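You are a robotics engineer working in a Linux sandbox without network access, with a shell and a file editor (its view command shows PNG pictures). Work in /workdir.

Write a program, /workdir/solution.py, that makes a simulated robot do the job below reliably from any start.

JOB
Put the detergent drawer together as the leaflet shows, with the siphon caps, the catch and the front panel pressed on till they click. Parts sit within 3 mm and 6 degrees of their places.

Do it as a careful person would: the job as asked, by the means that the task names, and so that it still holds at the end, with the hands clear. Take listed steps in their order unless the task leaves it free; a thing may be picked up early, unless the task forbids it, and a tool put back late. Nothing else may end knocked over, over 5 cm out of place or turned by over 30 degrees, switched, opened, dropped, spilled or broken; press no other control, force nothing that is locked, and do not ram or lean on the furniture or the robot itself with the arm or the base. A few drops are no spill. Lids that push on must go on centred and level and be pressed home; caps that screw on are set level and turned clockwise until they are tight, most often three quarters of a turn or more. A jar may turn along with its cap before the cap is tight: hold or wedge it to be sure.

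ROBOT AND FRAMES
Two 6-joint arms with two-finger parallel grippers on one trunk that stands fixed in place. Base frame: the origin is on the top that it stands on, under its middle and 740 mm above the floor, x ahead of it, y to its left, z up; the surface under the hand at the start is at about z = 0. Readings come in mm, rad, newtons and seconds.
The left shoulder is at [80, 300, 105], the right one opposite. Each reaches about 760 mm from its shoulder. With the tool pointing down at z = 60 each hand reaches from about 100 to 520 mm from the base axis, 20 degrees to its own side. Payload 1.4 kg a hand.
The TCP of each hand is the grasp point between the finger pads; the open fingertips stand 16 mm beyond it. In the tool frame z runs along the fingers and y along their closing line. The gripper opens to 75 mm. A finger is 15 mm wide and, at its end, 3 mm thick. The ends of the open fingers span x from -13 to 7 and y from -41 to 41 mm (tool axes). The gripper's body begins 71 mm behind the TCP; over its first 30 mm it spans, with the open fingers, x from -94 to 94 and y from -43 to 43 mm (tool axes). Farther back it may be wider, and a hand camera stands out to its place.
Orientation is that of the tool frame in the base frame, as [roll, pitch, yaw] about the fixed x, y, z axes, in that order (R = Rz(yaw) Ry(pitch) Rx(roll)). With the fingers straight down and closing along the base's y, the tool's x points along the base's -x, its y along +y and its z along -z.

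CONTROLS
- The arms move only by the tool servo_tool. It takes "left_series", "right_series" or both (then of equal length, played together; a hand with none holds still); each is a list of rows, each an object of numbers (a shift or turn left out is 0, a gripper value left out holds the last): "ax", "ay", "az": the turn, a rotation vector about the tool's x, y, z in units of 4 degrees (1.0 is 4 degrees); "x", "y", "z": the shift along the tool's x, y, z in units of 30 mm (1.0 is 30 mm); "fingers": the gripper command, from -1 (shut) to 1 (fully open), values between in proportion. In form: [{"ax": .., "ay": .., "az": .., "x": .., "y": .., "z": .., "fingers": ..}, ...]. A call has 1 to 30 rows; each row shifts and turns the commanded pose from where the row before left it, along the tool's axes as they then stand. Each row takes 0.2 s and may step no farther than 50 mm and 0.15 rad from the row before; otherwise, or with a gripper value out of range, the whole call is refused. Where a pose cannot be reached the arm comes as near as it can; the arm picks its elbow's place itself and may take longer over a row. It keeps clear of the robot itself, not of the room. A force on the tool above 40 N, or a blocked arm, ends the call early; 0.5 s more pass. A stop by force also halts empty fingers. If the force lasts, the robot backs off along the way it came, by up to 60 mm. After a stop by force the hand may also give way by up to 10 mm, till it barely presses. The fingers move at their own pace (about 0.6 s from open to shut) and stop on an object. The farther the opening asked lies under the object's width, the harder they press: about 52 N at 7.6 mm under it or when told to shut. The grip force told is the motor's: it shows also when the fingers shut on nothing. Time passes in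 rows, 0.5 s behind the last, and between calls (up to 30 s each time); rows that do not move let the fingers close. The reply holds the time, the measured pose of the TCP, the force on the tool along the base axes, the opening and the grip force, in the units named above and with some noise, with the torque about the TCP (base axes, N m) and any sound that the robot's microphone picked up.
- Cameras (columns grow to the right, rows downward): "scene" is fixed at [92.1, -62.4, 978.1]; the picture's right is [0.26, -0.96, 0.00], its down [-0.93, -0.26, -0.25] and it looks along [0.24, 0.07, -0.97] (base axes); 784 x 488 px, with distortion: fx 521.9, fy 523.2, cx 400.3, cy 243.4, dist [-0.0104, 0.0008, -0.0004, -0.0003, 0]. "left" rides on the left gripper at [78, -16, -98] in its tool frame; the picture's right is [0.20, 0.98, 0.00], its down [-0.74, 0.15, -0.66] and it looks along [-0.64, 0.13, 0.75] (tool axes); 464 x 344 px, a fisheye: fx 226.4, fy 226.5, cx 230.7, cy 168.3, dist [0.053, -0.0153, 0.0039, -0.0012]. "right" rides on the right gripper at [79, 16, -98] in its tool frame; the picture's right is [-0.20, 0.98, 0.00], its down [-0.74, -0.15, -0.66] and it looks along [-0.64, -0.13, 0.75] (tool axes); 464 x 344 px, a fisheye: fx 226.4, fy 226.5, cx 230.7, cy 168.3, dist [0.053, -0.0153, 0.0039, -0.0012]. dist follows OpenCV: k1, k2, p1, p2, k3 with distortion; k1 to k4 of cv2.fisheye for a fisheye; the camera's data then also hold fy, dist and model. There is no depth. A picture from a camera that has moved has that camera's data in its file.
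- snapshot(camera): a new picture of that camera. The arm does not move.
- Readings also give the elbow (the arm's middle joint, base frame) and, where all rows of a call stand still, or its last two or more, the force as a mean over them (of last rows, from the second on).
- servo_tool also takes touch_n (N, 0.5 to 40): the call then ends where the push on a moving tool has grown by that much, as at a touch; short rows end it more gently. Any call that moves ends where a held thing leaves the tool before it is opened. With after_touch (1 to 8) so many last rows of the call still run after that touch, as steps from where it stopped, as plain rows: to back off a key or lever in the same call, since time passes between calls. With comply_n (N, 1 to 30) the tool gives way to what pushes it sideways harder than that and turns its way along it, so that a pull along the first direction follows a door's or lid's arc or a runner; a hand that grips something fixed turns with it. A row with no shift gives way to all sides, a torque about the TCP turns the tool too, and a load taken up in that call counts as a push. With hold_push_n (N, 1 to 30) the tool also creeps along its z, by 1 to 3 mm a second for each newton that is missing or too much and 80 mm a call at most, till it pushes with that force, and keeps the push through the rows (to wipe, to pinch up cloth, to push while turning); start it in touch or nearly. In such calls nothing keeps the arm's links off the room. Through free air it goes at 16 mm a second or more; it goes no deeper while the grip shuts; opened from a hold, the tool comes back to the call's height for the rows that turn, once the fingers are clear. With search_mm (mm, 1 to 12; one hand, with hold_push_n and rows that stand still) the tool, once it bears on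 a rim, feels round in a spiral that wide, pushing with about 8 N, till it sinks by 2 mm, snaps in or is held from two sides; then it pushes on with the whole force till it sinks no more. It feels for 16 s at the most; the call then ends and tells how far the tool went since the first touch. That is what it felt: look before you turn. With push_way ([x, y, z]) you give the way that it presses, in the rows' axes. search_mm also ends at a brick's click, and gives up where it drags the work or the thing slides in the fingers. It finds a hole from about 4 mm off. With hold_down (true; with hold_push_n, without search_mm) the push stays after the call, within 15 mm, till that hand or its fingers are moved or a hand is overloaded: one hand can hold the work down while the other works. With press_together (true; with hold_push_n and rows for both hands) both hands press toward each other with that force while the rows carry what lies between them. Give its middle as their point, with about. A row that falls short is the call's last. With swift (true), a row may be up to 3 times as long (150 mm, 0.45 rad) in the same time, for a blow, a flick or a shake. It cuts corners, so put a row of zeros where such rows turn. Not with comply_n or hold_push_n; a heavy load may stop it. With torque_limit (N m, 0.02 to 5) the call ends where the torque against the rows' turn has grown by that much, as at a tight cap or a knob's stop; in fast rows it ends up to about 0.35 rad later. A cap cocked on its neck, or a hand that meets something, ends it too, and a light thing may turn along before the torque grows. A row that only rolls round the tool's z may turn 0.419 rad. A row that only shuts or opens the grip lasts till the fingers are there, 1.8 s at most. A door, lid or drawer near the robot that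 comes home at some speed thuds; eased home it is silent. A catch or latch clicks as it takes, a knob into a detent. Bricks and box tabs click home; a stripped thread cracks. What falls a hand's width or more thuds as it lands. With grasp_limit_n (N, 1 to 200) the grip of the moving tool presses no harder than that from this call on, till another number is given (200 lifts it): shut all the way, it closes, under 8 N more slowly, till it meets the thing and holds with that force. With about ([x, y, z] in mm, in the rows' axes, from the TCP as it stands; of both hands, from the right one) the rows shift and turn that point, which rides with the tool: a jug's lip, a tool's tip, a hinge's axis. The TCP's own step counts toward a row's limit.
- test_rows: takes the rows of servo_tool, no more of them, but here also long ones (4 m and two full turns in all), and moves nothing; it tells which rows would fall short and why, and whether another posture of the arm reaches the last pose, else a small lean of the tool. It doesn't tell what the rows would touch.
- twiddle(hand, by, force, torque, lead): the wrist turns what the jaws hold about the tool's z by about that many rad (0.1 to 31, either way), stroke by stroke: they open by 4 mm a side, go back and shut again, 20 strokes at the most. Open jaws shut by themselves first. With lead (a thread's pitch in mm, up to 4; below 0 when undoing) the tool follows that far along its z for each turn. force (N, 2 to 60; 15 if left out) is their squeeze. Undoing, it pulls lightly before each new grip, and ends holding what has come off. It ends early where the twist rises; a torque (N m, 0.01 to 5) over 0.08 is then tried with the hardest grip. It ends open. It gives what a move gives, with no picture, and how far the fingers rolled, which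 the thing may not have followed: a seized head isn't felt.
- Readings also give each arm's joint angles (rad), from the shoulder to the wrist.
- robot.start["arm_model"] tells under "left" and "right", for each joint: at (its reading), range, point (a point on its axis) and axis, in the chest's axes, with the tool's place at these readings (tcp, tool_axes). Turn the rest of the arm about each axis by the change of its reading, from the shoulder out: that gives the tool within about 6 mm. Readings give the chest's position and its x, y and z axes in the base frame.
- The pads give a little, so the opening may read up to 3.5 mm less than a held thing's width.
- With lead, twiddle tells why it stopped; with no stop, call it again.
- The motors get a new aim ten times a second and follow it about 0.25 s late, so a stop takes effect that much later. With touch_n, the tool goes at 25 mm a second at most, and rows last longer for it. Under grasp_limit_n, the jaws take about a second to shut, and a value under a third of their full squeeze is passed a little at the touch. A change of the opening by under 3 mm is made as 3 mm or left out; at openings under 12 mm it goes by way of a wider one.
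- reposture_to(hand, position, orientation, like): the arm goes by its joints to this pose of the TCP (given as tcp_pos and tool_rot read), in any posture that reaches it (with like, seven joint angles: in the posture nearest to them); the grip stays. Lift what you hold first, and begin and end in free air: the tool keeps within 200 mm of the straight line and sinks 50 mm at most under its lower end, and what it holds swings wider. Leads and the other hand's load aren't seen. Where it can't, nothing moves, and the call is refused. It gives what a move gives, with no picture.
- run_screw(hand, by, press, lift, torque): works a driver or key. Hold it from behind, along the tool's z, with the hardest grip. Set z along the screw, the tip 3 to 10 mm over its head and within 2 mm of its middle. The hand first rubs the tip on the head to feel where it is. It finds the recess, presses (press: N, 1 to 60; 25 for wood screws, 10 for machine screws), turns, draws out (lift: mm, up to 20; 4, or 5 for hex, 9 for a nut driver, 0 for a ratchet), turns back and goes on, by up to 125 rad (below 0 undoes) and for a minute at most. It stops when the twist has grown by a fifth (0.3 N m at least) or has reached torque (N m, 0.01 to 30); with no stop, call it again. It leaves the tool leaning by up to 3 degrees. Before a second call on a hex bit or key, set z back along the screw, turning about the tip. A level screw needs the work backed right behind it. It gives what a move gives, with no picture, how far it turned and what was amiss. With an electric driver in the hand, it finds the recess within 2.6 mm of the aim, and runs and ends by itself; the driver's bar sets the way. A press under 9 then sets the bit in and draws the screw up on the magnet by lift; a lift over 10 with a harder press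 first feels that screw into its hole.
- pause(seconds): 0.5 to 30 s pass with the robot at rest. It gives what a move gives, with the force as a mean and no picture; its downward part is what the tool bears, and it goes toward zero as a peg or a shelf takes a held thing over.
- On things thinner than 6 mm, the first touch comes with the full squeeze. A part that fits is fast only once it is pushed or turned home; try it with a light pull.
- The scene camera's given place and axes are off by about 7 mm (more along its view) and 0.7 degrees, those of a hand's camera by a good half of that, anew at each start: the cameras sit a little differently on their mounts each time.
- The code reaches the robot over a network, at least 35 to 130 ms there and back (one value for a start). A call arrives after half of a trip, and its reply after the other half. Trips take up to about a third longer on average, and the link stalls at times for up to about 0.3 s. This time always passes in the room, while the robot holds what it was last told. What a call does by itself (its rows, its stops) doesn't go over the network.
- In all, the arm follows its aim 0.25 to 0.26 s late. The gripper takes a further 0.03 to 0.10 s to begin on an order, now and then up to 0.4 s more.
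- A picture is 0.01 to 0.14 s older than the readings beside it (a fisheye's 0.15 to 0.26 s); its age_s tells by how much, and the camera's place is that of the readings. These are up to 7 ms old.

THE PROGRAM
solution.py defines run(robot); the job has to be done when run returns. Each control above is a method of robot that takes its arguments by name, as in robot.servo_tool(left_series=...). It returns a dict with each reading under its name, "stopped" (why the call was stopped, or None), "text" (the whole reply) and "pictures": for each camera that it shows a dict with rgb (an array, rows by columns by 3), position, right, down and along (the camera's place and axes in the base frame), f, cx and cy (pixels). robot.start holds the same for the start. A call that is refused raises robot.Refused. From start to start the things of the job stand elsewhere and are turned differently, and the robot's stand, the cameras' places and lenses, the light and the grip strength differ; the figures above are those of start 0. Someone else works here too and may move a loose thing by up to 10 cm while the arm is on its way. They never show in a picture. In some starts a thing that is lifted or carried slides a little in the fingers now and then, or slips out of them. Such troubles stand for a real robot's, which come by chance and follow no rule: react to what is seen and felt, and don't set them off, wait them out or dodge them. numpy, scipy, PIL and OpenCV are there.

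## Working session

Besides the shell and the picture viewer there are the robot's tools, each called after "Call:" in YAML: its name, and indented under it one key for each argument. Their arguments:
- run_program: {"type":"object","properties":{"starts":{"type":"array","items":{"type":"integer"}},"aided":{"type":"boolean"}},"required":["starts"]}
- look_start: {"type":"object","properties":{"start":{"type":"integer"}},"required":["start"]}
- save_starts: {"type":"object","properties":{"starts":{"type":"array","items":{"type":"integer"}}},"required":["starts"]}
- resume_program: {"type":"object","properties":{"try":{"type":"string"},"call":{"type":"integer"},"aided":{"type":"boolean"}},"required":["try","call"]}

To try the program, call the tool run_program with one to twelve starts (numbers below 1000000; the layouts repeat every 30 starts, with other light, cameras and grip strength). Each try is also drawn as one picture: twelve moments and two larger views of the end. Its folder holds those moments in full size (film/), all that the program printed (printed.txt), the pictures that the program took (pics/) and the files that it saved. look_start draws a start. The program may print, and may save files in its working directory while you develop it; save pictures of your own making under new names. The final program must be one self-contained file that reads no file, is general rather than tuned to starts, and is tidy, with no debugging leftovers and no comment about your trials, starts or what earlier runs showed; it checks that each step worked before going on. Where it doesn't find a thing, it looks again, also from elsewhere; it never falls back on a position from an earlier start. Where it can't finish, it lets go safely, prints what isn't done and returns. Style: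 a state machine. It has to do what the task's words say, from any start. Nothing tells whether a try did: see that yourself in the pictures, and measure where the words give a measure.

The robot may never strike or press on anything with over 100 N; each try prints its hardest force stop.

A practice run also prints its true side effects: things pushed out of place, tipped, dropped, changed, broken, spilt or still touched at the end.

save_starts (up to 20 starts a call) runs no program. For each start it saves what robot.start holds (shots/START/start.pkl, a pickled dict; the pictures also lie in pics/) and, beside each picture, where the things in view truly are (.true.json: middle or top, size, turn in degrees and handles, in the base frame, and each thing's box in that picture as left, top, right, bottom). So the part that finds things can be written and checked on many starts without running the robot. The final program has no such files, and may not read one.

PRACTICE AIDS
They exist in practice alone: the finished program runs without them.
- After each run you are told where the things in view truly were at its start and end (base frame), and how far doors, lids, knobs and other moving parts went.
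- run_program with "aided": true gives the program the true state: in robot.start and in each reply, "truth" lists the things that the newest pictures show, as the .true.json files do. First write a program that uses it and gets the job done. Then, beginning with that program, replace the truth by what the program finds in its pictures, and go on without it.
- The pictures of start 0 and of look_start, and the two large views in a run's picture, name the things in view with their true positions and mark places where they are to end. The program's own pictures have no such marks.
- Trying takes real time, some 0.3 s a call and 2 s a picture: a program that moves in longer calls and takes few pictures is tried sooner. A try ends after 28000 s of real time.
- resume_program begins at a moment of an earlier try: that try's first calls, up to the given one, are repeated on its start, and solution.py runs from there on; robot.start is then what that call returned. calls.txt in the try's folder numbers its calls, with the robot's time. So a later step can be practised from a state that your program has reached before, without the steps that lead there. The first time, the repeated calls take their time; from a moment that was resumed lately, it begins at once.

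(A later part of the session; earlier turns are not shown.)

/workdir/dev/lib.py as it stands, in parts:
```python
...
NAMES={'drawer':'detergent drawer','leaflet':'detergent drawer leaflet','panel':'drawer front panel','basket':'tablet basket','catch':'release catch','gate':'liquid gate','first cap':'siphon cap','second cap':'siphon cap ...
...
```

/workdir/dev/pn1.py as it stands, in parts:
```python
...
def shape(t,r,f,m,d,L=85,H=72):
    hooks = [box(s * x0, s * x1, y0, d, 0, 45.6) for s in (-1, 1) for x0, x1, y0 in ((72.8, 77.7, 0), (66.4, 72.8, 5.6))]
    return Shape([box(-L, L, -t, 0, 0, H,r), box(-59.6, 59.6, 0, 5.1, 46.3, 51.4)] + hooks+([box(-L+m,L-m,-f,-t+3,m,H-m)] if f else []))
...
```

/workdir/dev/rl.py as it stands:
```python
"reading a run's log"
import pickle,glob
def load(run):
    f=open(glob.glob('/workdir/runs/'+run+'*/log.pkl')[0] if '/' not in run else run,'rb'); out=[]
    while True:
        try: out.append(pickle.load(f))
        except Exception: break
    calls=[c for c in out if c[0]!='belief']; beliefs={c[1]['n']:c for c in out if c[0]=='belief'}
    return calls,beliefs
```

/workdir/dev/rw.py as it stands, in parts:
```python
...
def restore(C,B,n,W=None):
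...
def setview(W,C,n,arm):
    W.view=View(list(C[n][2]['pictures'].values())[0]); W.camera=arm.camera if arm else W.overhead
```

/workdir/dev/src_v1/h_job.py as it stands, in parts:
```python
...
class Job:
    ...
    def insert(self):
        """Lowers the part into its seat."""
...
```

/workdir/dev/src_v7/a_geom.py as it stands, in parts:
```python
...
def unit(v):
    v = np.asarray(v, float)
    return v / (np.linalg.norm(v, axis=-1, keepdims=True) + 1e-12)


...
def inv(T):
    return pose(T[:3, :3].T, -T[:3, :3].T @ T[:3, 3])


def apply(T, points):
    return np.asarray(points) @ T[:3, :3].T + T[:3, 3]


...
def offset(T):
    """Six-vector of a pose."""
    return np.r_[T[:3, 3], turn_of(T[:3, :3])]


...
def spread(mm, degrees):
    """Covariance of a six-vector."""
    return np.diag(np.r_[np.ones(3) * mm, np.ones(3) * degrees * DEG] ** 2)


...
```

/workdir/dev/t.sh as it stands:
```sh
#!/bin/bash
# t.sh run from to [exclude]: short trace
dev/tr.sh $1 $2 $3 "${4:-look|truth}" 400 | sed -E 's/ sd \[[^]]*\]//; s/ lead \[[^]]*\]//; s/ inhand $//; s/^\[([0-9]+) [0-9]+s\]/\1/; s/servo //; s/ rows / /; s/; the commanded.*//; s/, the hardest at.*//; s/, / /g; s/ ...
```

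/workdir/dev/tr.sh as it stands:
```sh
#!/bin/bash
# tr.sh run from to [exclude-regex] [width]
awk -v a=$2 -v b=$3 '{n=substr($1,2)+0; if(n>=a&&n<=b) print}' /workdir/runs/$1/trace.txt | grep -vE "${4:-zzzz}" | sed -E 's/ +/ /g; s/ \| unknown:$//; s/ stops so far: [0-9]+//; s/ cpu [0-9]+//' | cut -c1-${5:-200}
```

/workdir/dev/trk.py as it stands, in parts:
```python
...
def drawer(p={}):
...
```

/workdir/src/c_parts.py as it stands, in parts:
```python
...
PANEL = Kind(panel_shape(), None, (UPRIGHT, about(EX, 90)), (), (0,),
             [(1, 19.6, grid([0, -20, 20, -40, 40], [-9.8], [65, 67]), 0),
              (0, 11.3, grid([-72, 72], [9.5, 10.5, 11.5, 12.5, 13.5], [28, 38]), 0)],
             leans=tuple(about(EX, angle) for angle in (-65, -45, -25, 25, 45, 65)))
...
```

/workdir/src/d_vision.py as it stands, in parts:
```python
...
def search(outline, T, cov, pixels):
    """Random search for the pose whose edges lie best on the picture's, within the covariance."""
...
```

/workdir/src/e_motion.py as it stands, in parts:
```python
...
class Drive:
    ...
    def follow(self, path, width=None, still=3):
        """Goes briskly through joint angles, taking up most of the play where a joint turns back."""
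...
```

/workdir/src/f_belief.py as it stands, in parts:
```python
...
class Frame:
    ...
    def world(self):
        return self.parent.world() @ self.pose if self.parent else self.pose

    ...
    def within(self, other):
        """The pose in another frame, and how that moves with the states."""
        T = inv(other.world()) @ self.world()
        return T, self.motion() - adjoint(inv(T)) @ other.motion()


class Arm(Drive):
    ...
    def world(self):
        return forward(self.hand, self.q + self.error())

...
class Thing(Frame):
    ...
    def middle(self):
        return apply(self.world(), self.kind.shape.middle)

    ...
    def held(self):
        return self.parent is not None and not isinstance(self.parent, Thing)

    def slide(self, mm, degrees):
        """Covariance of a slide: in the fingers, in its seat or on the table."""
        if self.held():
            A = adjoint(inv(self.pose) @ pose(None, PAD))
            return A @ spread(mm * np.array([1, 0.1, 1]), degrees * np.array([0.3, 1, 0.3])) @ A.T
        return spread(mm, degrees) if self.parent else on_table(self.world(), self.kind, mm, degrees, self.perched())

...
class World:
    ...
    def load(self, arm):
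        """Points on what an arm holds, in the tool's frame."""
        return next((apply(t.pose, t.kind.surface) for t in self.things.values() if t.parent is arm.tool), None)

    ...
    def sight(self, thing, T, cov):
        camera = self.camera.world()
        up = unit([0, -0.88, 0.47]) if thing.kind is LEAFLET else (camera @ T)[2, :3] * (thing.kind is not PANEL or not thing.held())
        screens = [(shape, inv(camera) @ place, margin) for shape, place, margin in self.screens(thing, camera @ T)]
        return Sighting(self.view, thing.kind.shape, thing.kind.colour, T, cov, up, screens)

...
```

View /workdir/view/a.png

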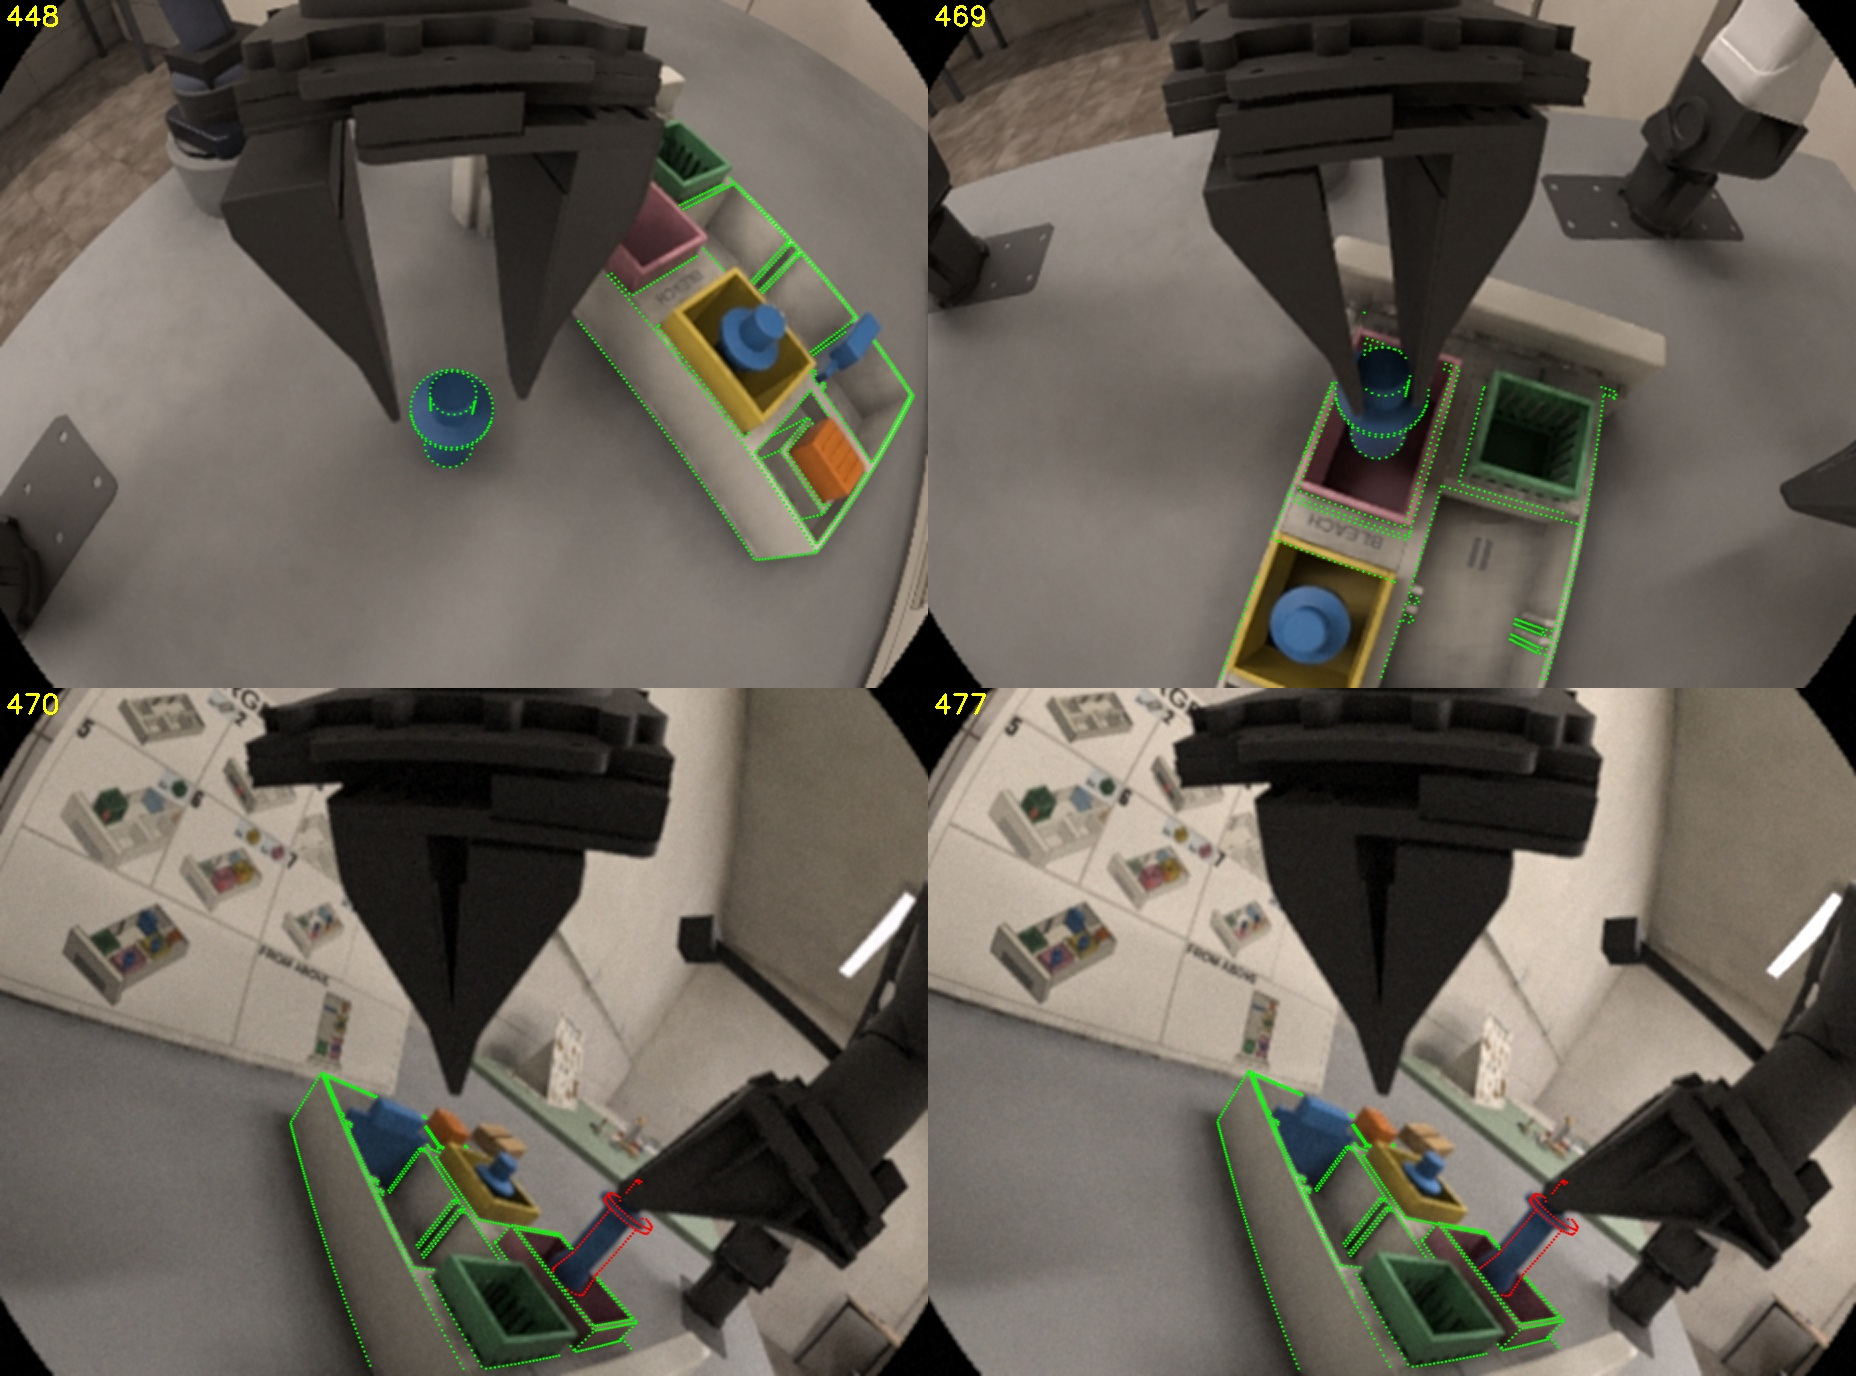

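```bash
cd /workdir/dev; cat > /tmp/a.py <<'EOF'
import sys; sys.path.insert(0,'/workdir/dev')
from rw import *
C,B=load('028_start202')
W=None
for n in (458,461,464,470,474,481,499,502,505,531,534,537):
    if n not in B: continue
    W,arm,only=restore(C,B,n,W); setview(W,C,n,arm); W.looks+=1
    W.follow(W.drawer); t=W.things['second cap']; W.follow(W.things['softener cup'])
    T,sl=t.within(W.camera); cov=sl@W.belief.cov@sl.T
    out=[]
    for c in (cov*1.5+spread(.2,.2), cov*1.5+spread(.2,.2)+t.slide(4,6), cov*1.5+spread(4,2)):
        s=W.sight(t,T,c); d=t.world()[:3,:3]@offset(inv(T)@s.pose)[:3]; out.append('%.2f/%.0f%% %s'%(s.score,100*s.seen,d.round(1)))
    print(n,arm.hand,np.sqrt(np.diag(cov))[:3],*out,sep=' | ')
EOF
python3 /tmp/a.py; cd ..; dev/t.sh 028_start202 492 560 "XXX" 230 | grep -E "look|sink" | cut -c1-130 | head -60
```

```text
458 | left | [1.28 1.64 1.48] | 0.55/75% [-1.5  0.2 -0.8] | 0.56/75% [-1.5  0.  -0.8] | 0.56/75% [-1.5  0.1 -0.8]
461 | left | [0.5  0.39 0.57] | 0.31/81% [ 2.3 -0.5  0.5] | 0.39/82% [ 3.  -1.6  0.4] | 0.40/81% [ 3.  -3.2 -0.3]
464 | left | [0.45 0.36 0.59] | 0.03/72% [-0.1  0.  -0.4] | 0.35/75% [5.5 1.6 3.5] | 0.34/72% [5.4 0.6 3.1]
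470 | left | [0.4  0.34 0.58] | 0.07/78% [ 0.2 -0.1  0.7] | 0.38/79% [ 3.4 -1.2  0.5] | 0.38/79% [ 3.2 -3.2 -0.5]
474 | left | [0.49 0.44 0.65] | 0.22/78% [ 2.5 -0.1  0.7] | 0.35/77% [ 3.1 -1.  -1. ] | 0.37/76% [ 2.8 -3.7 -1.8]
481 | left | [0.5  0.44 0.68] | 0.23/76% [ 2.4 -0.1  0.6] | 0.34/76% [ 3.  -1.2 -0.5] | 0.36/77% [ 2.9 -3.7 -1.3]
502 | right | [0.8  2.77 1.28] | 0.59/75% [-0.  -0.   0.5] | 0.59/75% [-0.  -0.   0.7] | 0.59/75% [-0.   0.   0.7]
505 | right | [0.32 0.37 0.73] | 0.59/76% [ 0. -0.  0.] | 0.60/76% [ 0.1 -0.   0.1] | 0.60/75% [ 0.1 -0.   0.1]
534 | right | [0.46 1.25 0.92] | 0.55/76% [0.1 0.  0.4] | 0.54/76% [0.2 0.  0.7] | 0.54/76% [0.2 0.1 0.8]
537 | right | [0.31 0.37 0.72] | 0.59/76% [ 0.2 -0.1  0.8] | 0.60/75% [ 0.3 -0.1  1.3] | 0.60/75% [ 0.3 -0.1  1.3]
492 sink to 20.0 got 41.2
494 look right drawer:0.65/36% second cap:MISS(0.45)
497 look right drawer:0.69/35% panel:0.79/37% softener:0.81/44% bleach:0.91/55% basket:0.90/65% first:0.76/83% second cap:MISS(0.4
500 look left drawer:0.55/31% softener:0.78/65% second cap:MISS(0.46)
502 look right drawer:0.49/34% softener:0.55/45% second:0.59/75%
503 look left drawer:0.60/38% softener:0.76/58% second cap:MISS(0.03)
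505 look right drawer:0.66/28% softener:0.50/46% second:0.59/75%
506 look left drawer:0.59/38% softener:0.76/57% second cap:MISS(0.02)
508 look right drawer:0.67/31% second:0.57/75% softener cup:MISS(0.48)
509 look left drawer:0.60/36% softener:0.75/58% second cap:MISS(0.03)
511 look right drawer:0.61/29% second:0.57/75% softener cup:MISS(0.48)
512 look left drawer:0.60/36% softener:0.74/57% second cap:MISS(0.02)
513 sink to 20.0 got 41.1
515 look right drawer:0.69/30% second:0.56/75% softener cup:MISS(0.49)
516 look left drawer:0.59/37% softener:0.73/58% second cap:MISS(0.02)
517 sink to 20.0 got 41.0
519 look right drawer:0.62/29% softener:0.53/46% second:0.57/75%
520 look left drawer:0.60/36% softener:0.73/57% second cap:MISS(0.01)
522 look right drawer:0.65/31% softener:0.56/46% second:0.59/75%
523 look left drawer:0.62/36% softener:0.73/57% second cap:MISS(0.02)
524 sink to 20.0 got 40.8
526 look right drawer:0.70/37% second:0.51/76%
529 look right drawer:0.65/34% panel:0.78/40% softener:0.53/46% bleach:0.92/57% basket:0.88/65% first:0.76/83% second cap:MISS(0.4
532 look left drawer:0.66/39% softener:0.79/65% second cap:MISS(0.45)
534 look right drawer:0.61/30% softener:0.57/46% second:0.54/76%
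535 look left drawer:0.69/49% softener:0.78/58% second cap:MISS(0.04)
537 look right drawer:0.64/27% softener:0.54/46% second:0.60/75%
538 look left drawer:0.68/49% softener:0.76/57% second cap:MISS(0.06)
540 look right drawer:0.60/29% softener:0.56/46% second:0.59/75%
541 look left drawer:0.68/49% softener:0.78/57% second cap:MISS(0.06)
542 sink to 20.0 got 39.7
544 look right drawer:0.65/32% softener:0.53/46% second:0.60/75%
545 look left drawer:0.68/50% softener:0.78/58% second cap:MISS(0.08)
547 look right drawer:0.68/30% softener:0.54/46% second:0.59/75%
548 look left drawer:0.68/49% softener:0.79/58% second cap:MISS(0.06)
549 sink to 20.0 got 40.4
551 look right drawer:0.58/29% softener:0.56/45% second:0.58/75%
552 look left drawer:0.70/49% softener:0.76/58% second cap:MISS(0.00)
554 look right drawer:0.68/30% softener:0.55/46% second:0.60/75%
555 look left drawer:0.67/50% softener:0.76/57% second cap:MISS(0.02)
557 look right drawer:0.60/30% softener:0.51/46% second:0.59/75%
558 look left drawer:0.66/50% softener:0.76/57% second cap:MISS(0.02)
559 sink to 20.0 got 40.8
```

```bash
cd /workdir/dev; cat > weak.py <<'EOF'
"weak side sightings of held parts: do they point the right way?"
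import re
from rw import *
for run in sorted(glob.glob('/workdir/runs/'+sys.argv[1])):
    name=os.path.basename(run)
    if not os.path.exists(run+'/log.pkl'): continue
    ns=[int(re.match(r'\[(\d+)',l).group(1)) for l in open(run+'/trace.txt') if ' look ' in l and re.search(r'(cap|catch|gate|cup|basket):MISS',l)]
    if not ns: continue
    try: C,B=load(run+'/log.pkl')
    except Exception: continue
    W=None
    for n in ns:
        if n not in B or n>=len(C) or C[n][0]!='snapshot' or not C[n][2].get('truth'): continue
        try: W,arm,only=restore(C,B,n,W)
        except Exception as e: break
        t=next((t for t in W.things.values() if t.held()),None)
        if t is None or t.kind is PANEL or arm is None or t.parent is arm.tool: continue
        setview(W,C,n,arm); W.looks+=1; W.follow(W.drawer)
        tr=lambda th:min((np.array(x['centre']) for x in C[n][2]['truth'] if x['name']==NAMES.get(th.name,th.name)),key=lambda c:np.linalg.norm(c-th.middle()),default=None)
        if tr(t) is None or tr(W.drawer) is None: continue
        T,sl=t.within(W.camera); cov=sl@W.belief.cov@sl.T
        s=W.sight(t,T,cov*1.5+spread(.2,.2))
        if s.score>0.5 or s.seen<0.4: continue
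        w=W.sight(t,T,cov*1.5+spread(.2,.2)+t.slide(4,6))
        cam=W.camera.world(); ray=unit(t.middle()-cam[:3,3])
        def err(P):
            e=apply(cam@P,t.kind.shape.middle)-tr(t)-(W.drawer.middle()-tr(W.drawer)); return np.linalg.norm(e-ray*(e@ray))
        print(name,n,t.name,'belief %.1f | narrow %.2f %.1f | wide %.2f %.1f'%(err(T),s.score,err(s.pose),w.score,err(w.pose)),flush=True)
EOF
(timeout 560 python3 weak.py '02[8]_*' > /tmp/w1.txt 2>&1 & timeout 560 python3 weak.py '02[237]_*' > /tmp/w2.txt 2>&1; wait); cat /tmp/w1.txt /tmp/w2.txt | cut -c1-120 | head -120
```

```text
028_start193 425 second cap belief 1.6 | narrow 0.49 1.0 | wide 0.59 2.2
028_start193 431 second cap belief 0.8 | narrow 0.49 1.4 | wide 0.51 1.7
028_start194 141 gate belief 0.2 | narrow 0.47 0.2 | wide 0.49 0.7
028_start194 150 gate belief 0.4 | narrow 0.50 0.5 | wide 0.51 0.5
028_start194 296 first cap belief 0.3 | narrow 0.42 0.5 | wide 0.44 1.6
028_start194 299 first cap belief 0.1 | narrow 0.45 0.5 | wide 0.47 1.0
028_start198 372 first cap belief 0.2 | narrow 0.48 0.4 | wide 0.50 0.3
028_start198 410 second cap belief 0.5 | narrow 0.47 0.9 | wide 0.47 1.3
028_start198 413 second cap belief 0.7 | narrow 0.48 0.7 | wide 0.48 0.8
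028_start198 416 second cap belief 0.9 | narrow 0.48 1.2 | wide 0.48 1.5
028_start199 158 basket belief 1.1 | narrow 0.49 1.2 | wide 0.50 1.1
028_start200 389 second cap belief 2.0 | narrow 0.46 1.6 | wide 0.47 1.5
028_start200 392 second cap belief 1.9 | narrow 0.47 1.6 | wide 0.47 1.5
028_start202 381 first cap belief 1.1 | narrow 0.39 1.1 | wide 0.43 1.0
028_start202 384 first cap belief 1.8 | narrow 0.45 1.8 | wide 0.45 1.9
028_start202 461 second cap belief 2.7 | narrow 0.32 1.4 | wide 0.39 1.4
028_start202 464 second cap belief 4.6 | narrow 0.03 4.6 | wide 0.35 3.3
028_start202 467 second cap belief 3.8 | narrow 0.03 3.9 | wide 0.35 2.8
028_start202 470 second cap belief 2.6 | narrow 0.06 2.5 | wide 0.37 1.3
028_start202 474 second cap belief 3.0 | narrow 0.23 2.0 | wide 0.35 0.9
028_start202 477 second cap belief 2.9 | narrow 0.08 2.9 | wide 0.37 0.8
028_start202 481 second cap belief 3.2 | narrow 0.25 1.6 | wide 0.34 0.7
028_start202 484 second cap belief 3.3 | narrow 0.08 3.8 | wide 0.35 2.9
028_start202 488 second cap belief 3.4 | narrow 0.24 2.1 | wide 0.35 1.1
028_start202 491 second cap belief 3.7 | narrow 0.11 3.5 | wide 0.30 2.5
028_start202 500 second cap belief 2.9 | narrow 0.45 1.9 | wide 0.46 1.9
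028_start202 503 second cap belief 5.5 | narrow 0.03 5.7 | wide 0.31 3.2
028_start202 506 second cap belief 6.0 | narrow 0.02 6.1 | wide 0.31 2.9
028_start202 509 second cap belief 5.9 | narrow 0.03 5.8 | wide 0.31 0.6
028_start202 512 second cap belief 5.9 | narrow 0.02 5.9 | wide 0.30 2.7
028_start202 516 second cap belief 6.2 | narrow 0.02 6.3 | wide 0.28 1.0
028_start202 520 second cap belief 6.3 | narrow 0.02 6.3 | wide 0.32 1.3
028_start202 523 second cap belief 6.2 | narrow 0.02 6.1 | wide 0.32 1.0
028_start202 532 second cap belief 1.9 | narrow 0.45 1.2 | wide 0.46 1.2
028_start202 535 second cap belief 4.1 | narrow 0.04 4.3 | wide 0.43 2.0
028_start202 538 second cap belief 3.9 | narrow 0.06 4.2 | wide 0.32 1.6
028_start202 541 second cap belief 3.5 | narrow 0.06 3.7 | wide 0.36 1.5
028_start202 545 second cap belief 3.4 | narrow 0.13 2.3 | wide 0.38 1.5
028_start202 548 second cap belief 3.6 | narrow 0.06 3.5 | wide 0.37 1.7
028_start202 552 second cap belief 5.5 | narrow 0.00 5.5 | wide 0.32 1.4
028_start202 555 second cap belief 5.6 | narrow 0.02 5.7 | wide 0.34 1.8
028_start202 558 second cap belief 6.1 | narrow 0.02 6.2 | wide 0.31 2.2
022_start157 463 first cap belief 1.2 | narrow 0.48 1.8 | wide 0.50 1.9
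022_start157 467 first cap belief 1.8 | narrow 0.48 1.6 | wide 0.50 1.5
022_start157 471 first cap belief 1.4 | narrow 0.47 1.5 | wide 0.47 1.4
022_start157 474 first cap belief 1.8 | narrow 0.48 1.8 | wide 0.49 1.8
022_start159 116 catch belief 3.4 | narrow 0.40 2.5 | wide 0.50 1.6
022_start159 242 gate belief 1.1 | narrow 0.43 0.6 | wide 0.47 0.4
022_start159 456 second cap belief 1.5 | narrow 0.36 0.9 | wide 0.38 1.0
022_start159 459 second cap belief 1.5 | narrow 0.33 1.1 | wide 0.37 1.2
022_start159 462 second cap belief 1.7 | narrow 0.40 0.9 | wide 0.44 0.9
022_start161 671 first cap belief 0.4 | narrow 0.48 0.5 | wide 0.46 0.1
022_start161 711 second cap belief 0.7 | narrow 0.46 0.2 | wide 0.48 0.3
022_start161 714 second cap belief 0.9 | narrow 0.47 0.8 | wide 0.50 0.8
022_start162 529 first cap belief 2.0 | narrow 0.42 1.3 | wide 0.48 1.7
022_start162 532 first cap belief 2.0 | narrow 0.43 1.0 | wide 0.48 1.1
022_start163 293 basket belief 1.0 | narrow 0.50 0.3 | wide 0.52 0.1
022_start164 595 first cap belief 0.9 | narrow 0.47 0.3 | wide 0.48 0.3
022_start164 598 first cap belief 0.2 | narrow 0.43 0.1 | wide 0.49 0.2
022_start164 601 first cap belief 0.2 | narrow 0.44 0.4 | wide 0.47 0.6
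022_start164 631 second cap belief 1.0 | narrow 0.38 0.2 | wide 0.39 0.3
022_start164 634 second cap belief 1.9 | narrow 0.38 0.5 | wide 0.41 0.1
022_start164 637 second cap belief 1.3 | narrow 0.32 0.1 | wide 0.37 0.4
022_start165 801 second cap belief 1.1 | narrow 0.44 0.7 | wide 0.48 1.0
022_start165 804 second cap belief 0.3 | narrow 0.47 0.6 | wide 0.51 1.1
023_start168 317 first cap belief 1.1 | narrow 0.43 0.5 | wide 0.45 0.6
023_start168 320 first cap belief 0.4 | narrow 0.41 0.2 | wide 0.41 0.2
023_start168 323 first cap belief 0.4 | narrow 0.41 0.4 | wide 0.39 0.6
023_start168 354 second cap belief 1.9 | narrow 0.49 2.4 | wide 0.53 2.4
023_start168 360 second cap belief 1.6 | narrow 0.47 1.8 | wide 0.48 2.2
023_start170 259 basket belief 1.4 | narrow 0.48 2.0 | wide 0.50 0.9
023_start171 245 gate belief 0.7 | narrow 0.43 0.4 | wide 0.48 0.9
023_start171 307 bleach cup belief 1.1 | narrow 0.48 1.5 | wide 0.49 2.1
023_start171 310 bleach cup belief 1.2 | narrow 0.49 1.1 | wide 0.57 1.0
023_start171 313 bleach cup belief 1.0 | narrow 0.45 0.9 | wide 0.56 0.9
023_start171 316 bleach cup belief 1.5 | narrow 0.41 1.7 | wide 0.53 1.7
023_start171 420 first cap belief 1.9 | narrow 0.49 1.8 | wide 0.50 1.8
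023_start171 423 first cap belief 1.8 | narrow 0.46 1.6 | wide 0.46 1.6
023_start171 429 first cap belief 1.7 | narrow 0.49 1.6 | wide 0.49 1.6
023_start171 432 first cap belief 2.2 | narrow 0.48 2.0 | wide 0.37 2.9
023_start171 479 second cap belief 1.4 | narrow 0.50 1.4 | wide 0.49 1.4
023_start171 482 second cap belief 2.2 | narrow 0.42 1.7 | wide 0.43 1.6
023_start171 485 second cap belief 2.3 | narrow 0.40 2.1 | wide 0.41 2.0
023_start171 488 second cap belief 2.1 | narrow 0.41 1.8 | wide 0.42 1.7
023_start172 247 gate belief 2.0 | narrow 0.49 1.1 | wide 0.55 0.2
023_start172 253 gate belief 0.5 | narrow 0.50 0.8 | wide 0.54 0.9
023_start172 589 first cap belief 1.0 | narrow 0.41 1.1 | wide 0.41 1.4
023_start172 592 first cap belief 1.5 | narrow 0.41 1.5 | wide 0.43 1.6
023_start175 158 catch belief 1.5 | narrow 0.48 1.5 | wide 0.51 1.6
023_start175 161 catch belief 1.4 | narrow 0.46 1.7 | wide 0.45 1.9
023_start177 567 first cap belief 1.8 | narrow 0.44 6.6 | wide 0.54 6.4
023_start177 570 first cap belief 1.6 | narrow 0.42 2.5 | wide 0.43 2.4
023_start177 573 first cap belief 1.8 | narrow 0.42 2.3 | wide 0.47 2.3
023_start177 576 first cap belief 1.8 | narrow 0.45 2.2 | wide 0.49 2.2
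023_start179 460 first cap belief 0.5 | narrow 0.48 0.3 | wide 0.48 0.3
023_start179 463 first cap belief 0.6 | narrow 0.45 0.7 | wide 0.48 1.0
023_start179 466 first cap belief 0.8 | narrow 0.44 1.0 | wide 0.49 1.5
027_start182 402 second cap belief 1.1 | narrow 0.43 0.8 | wide 0.45 1.3
027_start182 405 second cap belief 2.4 | narrow 0.41 0.9 | wide 0.49 0.5
027_start183 416 second cap belief 1.4 | narrow 0.45 1.1 | wide 0.46 1.1
027_start183 419 second cap belief 2.3 | narrow 0.32 2.3 | wide 0.32 2.2
027_start183 422 second cap belief 2.4 | narrow 0.32 2.1 | wide 0.31 2.1
027_start184 438 second cap belief 1.9 | narrow 0.40 0.4 | wide 0.44 0.5
027_start184 441 second cap belief 1.5 | narrow 0.47 0.9 | wide 0.52 1.3
027_start186 255 first cap belief 3.1 | narrow 0.50 1.2 | wide 0.50 1.1
027_start186 258 first cap belief 2.1 | narrow 0.45 1.5 | wide 0.44 1.4
027_start186 261 first cap belief 2.5 | narrow 0.43 1.6 | wide 0.44 1.4
027_start186 265 first cap belief 2.7 | narrow 0.42 1.5 | wide 0.42 1.4
027_start186 320 second cap belief 1.0 | narrow 0.46 4.9 | wide 0.48 5.1
027_start186 323 second cap belief 1.8 | narrow 0.47 3.6 | wide 0.49 3.6
027_start186 326 second cap belief 1.0 | narrow 0.50 2.6 | wide 0.49 2.7
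027_start186 329 second cap belief 1.6 | narrow 0.48 1.8 | wide 0.48 1.7
027_start187 350 first cap belief 2.0 | narrow 0.49 2.3 | wide 0.49 2.5
027_start188 460 first cap belief 1.2 | narrow 0.49 0.7 | wide 0.49 0.9
027_start188 463 first cap belief 1.4 | narrow 0.47 1.6 | wide 0.46 1.9
027_start188 466 first cap belief 1.3 | narrow 0.45 1.4 | wide 0.46 1.5
027_start188 523 second cap belief 1.1 | narrow 0.47 2.4 | wide 0.49 2.6
027_start188 526 second cap belief 1.7 | narrow 0.44 1.8 | wide 0.39 1.9
027_start188 529 second cap belief 1.2 | narrow 0.36 1.2 | wide 0.37 2.0
027_start190 402 first cap belief 0.6 | narrow 0.49 0.6 | wide 0.52 0.7
```

```bash
cd /workdir; dev/t.sh 028_start202 89 142 "XXX" 230 | grep -v "glide short" | sed -E 's/(drawer|panel|softener|bleach|basket|first|second|stand|gate|leaflet)[:(][^ ]*( [-0-9]+ [-0-9]+ t[^ ]* y[^ ]*)?//g' | cut -c1-150
```

```text
89 look right  catch:0.88/83%
89 vs truth  catch(1 7 0 t90/90 y-153/73)
89 ribbing 0.96
89 ribbing 0.05
89 ribbing 0.11
89 ribbing 0.09
89 plan catch
89 plan catch right w 30 pad [8. 0. 29.] -45 +45 [340. -120. 10.] [220. -240. 0.]
89 reach catch
90 r 19 [332.7 -148.6 112.3] F [3.0 1.0 1.5] w 74.6 0.0 
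91 look right     catch:0.88/100% 
91 vs truth   catch(1 6 0 t90/90 y-142/73)  
91 straddle catch
92 r 6 [332.0 -149.6 50.4] F [0.2 1.0 3.7] w 49.5 0.1 
93 r 8 [330.9 -149.8 42.7] F [1.0 -1.2 3.1] w 49.5 0.1 
94 look right catch:0.89/71% 
94 vs truth  catch(1 6 0 t90/90 y-147/73)
94 off 1.07 [0.18 -0.79 19.97] [-0.35 0.91 -0.35]
95 r 5 [331.3 -148.4 22.5] F [0.0 -2.2 2.7] w 49.5 0.1 
95 sink to 0.3 got -0.2
96 look right
96 vs truth
96 off 1.28 [0.65 0.68 -0.2 ] [-0.27 0.32 -0.13]
96 grip catch
97 r 2 [331.6 -148.3 22.4] F [-1.4 -0.8 3.9] w 29.0 58.7 
98 r 13 [334.7 -147.8 123.2] F [0.1 -1.2 -3.7] w 29.0 58.6 
98 carry catch
99 look right  catch:0.77/42%
99 vs truth  catch(1 6 1 t90/90 y108/-168)
100 r 28 [225.2 -250.3 132.6] F [0.4 1.7 2.7] w 29.0 58.0 
101 look right    catch:0.61/42% second cap:MISS(0.00) | unknown: second cap
101 vs truth  catch(3 2 1 t10/11 y-75/-77)  
101 set_down catch
102 r 7 [227.0 -254.1 62.3] F [0.4 0.9 2.1] w 29.0 58.7 
103 r 8 [225.8 -251.9 52.3] F [0.1 -1.5 2.2] w 29.0 58.5 
104 look right catch:0.59/42% | unknown: second cap
104 vs truth catch(3 2 1 t1/1 y-75/-77)
104 off 3.09 [-2.43 1.85 10.61] [0.18 1.25 -0.11] inhand [0.41 -0. -0.34 -0.03 -0.29 -0.24]
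105 r 8 [227.1 -253.8 50.6] F [1.0 -0.6 1.9] w 29.0 58.7 
106 look right catch:0.59/43% | unknown: second cap
106 vs truth catch(3 2 0 t0/1 y-75/-77)
106 off 0.46 [-0.36 -0.2 8.63] [-0.14 0.08 -0.18] inhand [0.38 -0.05 -0.21 -0.04 -0.41 -0.29]
107 r 6 [227.9 -250.3 49.1] F [-0.9 -1.7 8.0] w 29.0 58.7 
107 sink to -2.0 got 7.2
107 release catch
108 r 3 [228.2 -250.4 50.0] F [-1.5 -0.2 -0.2] w 29.0 58.9 
109 r 2 [228.0 -249.9 51.4] F [-1.5 -0.4 0.7] w 49.8 0.2 
110 r 14 [231.0 -251.3 126.5] F [-1.4 1.4 -3.5] w 49.8 0.0 
111 look right catch:0.59/70% | unknown: second cap
111 vs truth catch(3 -0 4 t0/90 y-76/-78)
111 plan catch
111 find_ribs catch
112 r 26 [190.4 -179.5 97.4] F [-1.2 0.2 2.8] w 0.0 46.5 
113 look right  catch:0.80/100% | unknown: second cap
113 vs truth  catch(3 2 0 t90/90 y-5/-78)
113 ribbing 0.00
113 ribbing 0.46
113 ribbing 3.93
113 ribbing 0.00
113 plan catch
113 plan catch right w 30 pad [4. 0. 5.] +0 +0 [215. -211. 10.] [344. -147. 10.]
113 reach catch
114 r 19 [219.5 -218.2 107.7] F [-3.5 0.0 -3.8] w 74.9 0.1 
115 look right    catch:0.94/74% 
115 vs truth  catch(3 2 -0 t90/90 y37/-78)  
115 straddle catch
116 r 6 [215.4 -218.9 52.6] F [0.7 -0.9 3.3] w 49.8 0.1 
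117 r 8 [215.4 -219.2 45.5] F [-0.4 -1.2 2.4] w 49.8 0.1 
118 look right catch:0.95/42%
118 vs truth catch(3 2 -0 t90/90 y1/-78)
118 off 1.32 [0.28 -1.13 22.7 ] [-0.61 0.87 -0.63]
119 r 7 [214.1 -216.8 23.0] F [0.7 -2.2 2.5] w 49.8 0.2 
119 sink to 0.3 got 0.1
120 look right catch:0.93/31%
120 vs truth catch(3 2 -0 t90/90 y-14/-78)
120 off 1.97 [-1.5 1.06 -0.2 ] [-0.01 0.58 0.43]
120 grip catch
121 r 2 [214.0 -216.4 22.6] F [1.3 0.0 4.7] w 29.0 59.8 
122 r 13 [215.8 -215.1 123.0] F [-0.5 -0.8 -2.9] w 29.0 60.1 
122 carry catch
123 look right catch:0.91/84%
123 vs truth catch(2 3 1 t90/90 y-177/-158)
124 r 27 [340.6 -160.5 116.5] F [-4.7 -3.9 -2.6] w 29.0 59.6 
125 look right     catch:0.90/84%  
125 vs truth   catch(2 6 0 t91/90 y-116/-14)  
125 set_down catch
126 r 7 [339.1 -160.9 39.1] F [0.1 -0.1 2.1] w 29.0 60.0 
127 r 8 [338.9 -161.8 29.2] F [0.3 -0.7 2.4] w 29.0 60.0 
128 look right  catch:0.90/84%
128 vs truth  catch(1 6 -0 t90/89 y19/41)
128 off 1.43 [1.25 0.18 9.74] [-0.18 0.52 -0.63] inhand [-0.58 0.03 -1.41 -0.19 -1.55 0.38]
129 r 7 [336.7 -162.4 19.5] F [1.1 -0.2 4.8] w 29.0 60.0 
129 sink to -2.0 got 0.1
129 release catch
130 r 3 [336.4 -162.9 20.2] F [-2.3 -2.0 -1.7] w 29.0 60.0 
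131 r 2 [336.8 -162.9 20.5] F [-3.6 -2.0 -0.2] w 50.2 0.1 
132 r 12 [338.4 -162.2 107.4] F [-1.2 -0.1 -2.9] w 50.2 0.1 
133 look right  catch:0.94/100%
133 vs truth  catch(1 5 0 t90/90 y-2/74)
133 plan catch
133 find_ribs catch
134 r 10 [348.5 -150.6 110.8] F [-4.8 -4.0 -3.3] w 0.0 44.1 
135 look right  catch:0.92/84%
135 vs truth  catch(1 5 0 t90/90 y-155/74)
135 ribbing 0.47
135 ribbing 0.06
135 ribbing 0.12
135 ribbing 0.11
136 r 12 [342.9 -125.7 127.4] F [0.2 -0.4 1.3] w 0.0 43.9 
137 look right  catch:0.76/78%
137 vs truth  catch(1 5 0 t90/90 y-173/74)
137 ribbing 0.48
137 ribbing 0.22
137 ribbing 0.10
137 ribbing 0.18
138 r 12 [380.6 -140.0 114.5] F [3.1 4.1 1.0] w 0.0 44.1 
139 look right  catch:0.89/86%
139 vs truth  catch(1 5 0 t90/90 y-117/74)
139 ribbing 0.52
139 ribbing 0.16
139 ribbing 0.08
139 ribbing 0.12
140 r 14 [332.6 -123.2 119.3] F [4.2 3.4 1.3] w 0.0 44.2 
141 look right  catch:0.89/75%
141 vs truth  catch(1 5 0 t90/90 y-91/74)
141 ribbing 1.10
141 ribbing 0.04
141 ribbing 0.12
141 ribbing 0.06
141 plan catch
141 plan catch right w 30 pad [4. 0. 20.] +0 +0 [340. -161. 10.] [340. -106. 10.]
141 reach catch
142 r 18 [335.3 -174.1 105.8] F [-6.6 -1.8 -2.7] w 74.9 0.1 
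```

```bash
cd /workdir; python3 - <<'EOF'
import glob,re,collections
R=collections.defaultdict(list)
for f in glob.glob('runs/02[2378]_*/trace.txt'):
    st=None
    for l in open(f):
        m=re.match(r'\[(\d+) \d+s\] ([a-z_]+) ([a-z ]+) cpu',l)
        if m: st=(m.group(2),m.group(3).split()[-1])
        m=re.match(r'\[(\d+) \d+s\]   sink to -2.0 got ([-\d.]+)',l)
        if m and st[0]=='set_down': R[st[1]].append((float(m.group(2)),f.split('/')[1][-3:]+':'+m.group(1)))
for k,v in R.items():
    v.sort(); print(k,len(v),'median',v[len(v)//2][0],'top',v[-9:])
EOF
```

```text
panel 69 median 0.6 top [(2.7, '185:50'), (2.7, '201:39'), (2.8, '179:70'), (3.0, '176:31'), (3.1, '184:55'), (3.6, '159:28'), (3.6, '193:53'), (3.8, '201:90'), (4.4, '198:84')]
gate 7 median -0.0 top [(-0.2, '178:174'), (-0.1, '169:129'), (-0.1, '175:240'), (-0.0, '179:193'), (1.0, '172:223'), (1.3, '159:218'), (3.5, '177:324')]
cup 15 median 1.2 top [(1.0, '179:325'), (1.2, '174:433'), (1.7, '165:548'), (1.9, '174:299'), (2.4, '165:524'), (2.4, '178:275'), (2.8, '161:516'), (3.1, '159:365'), (3.6, '165:572')]
cap 63 median -0.1 top [(1.5, '158:454'), (1.7, '170:444'), (1.9, '176:639'), (2.0, '162:586'), (2.3, '182:379'), (2.7, '182:309'), (2.9, '192:388'), (3.9, '193:360'), (5.2, '167:429')]
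catch 55 median 0.8 top [(2.0, '162:249'), (2.2, '200:118'), (2.3, '201:900'), (2.4, '157:173'), (2.5, '157:148'), (2.8, '161:273'), (3.1, '201:1038'), (3.1, '201:763'), (7.2, '202:107')]
basket 5 median 3.0 top [(0.6, '177:418'), (1.2, '164:433'), (3.0, '164:410'), (4.8, '172:432'), (4.9, '177:439')]
```

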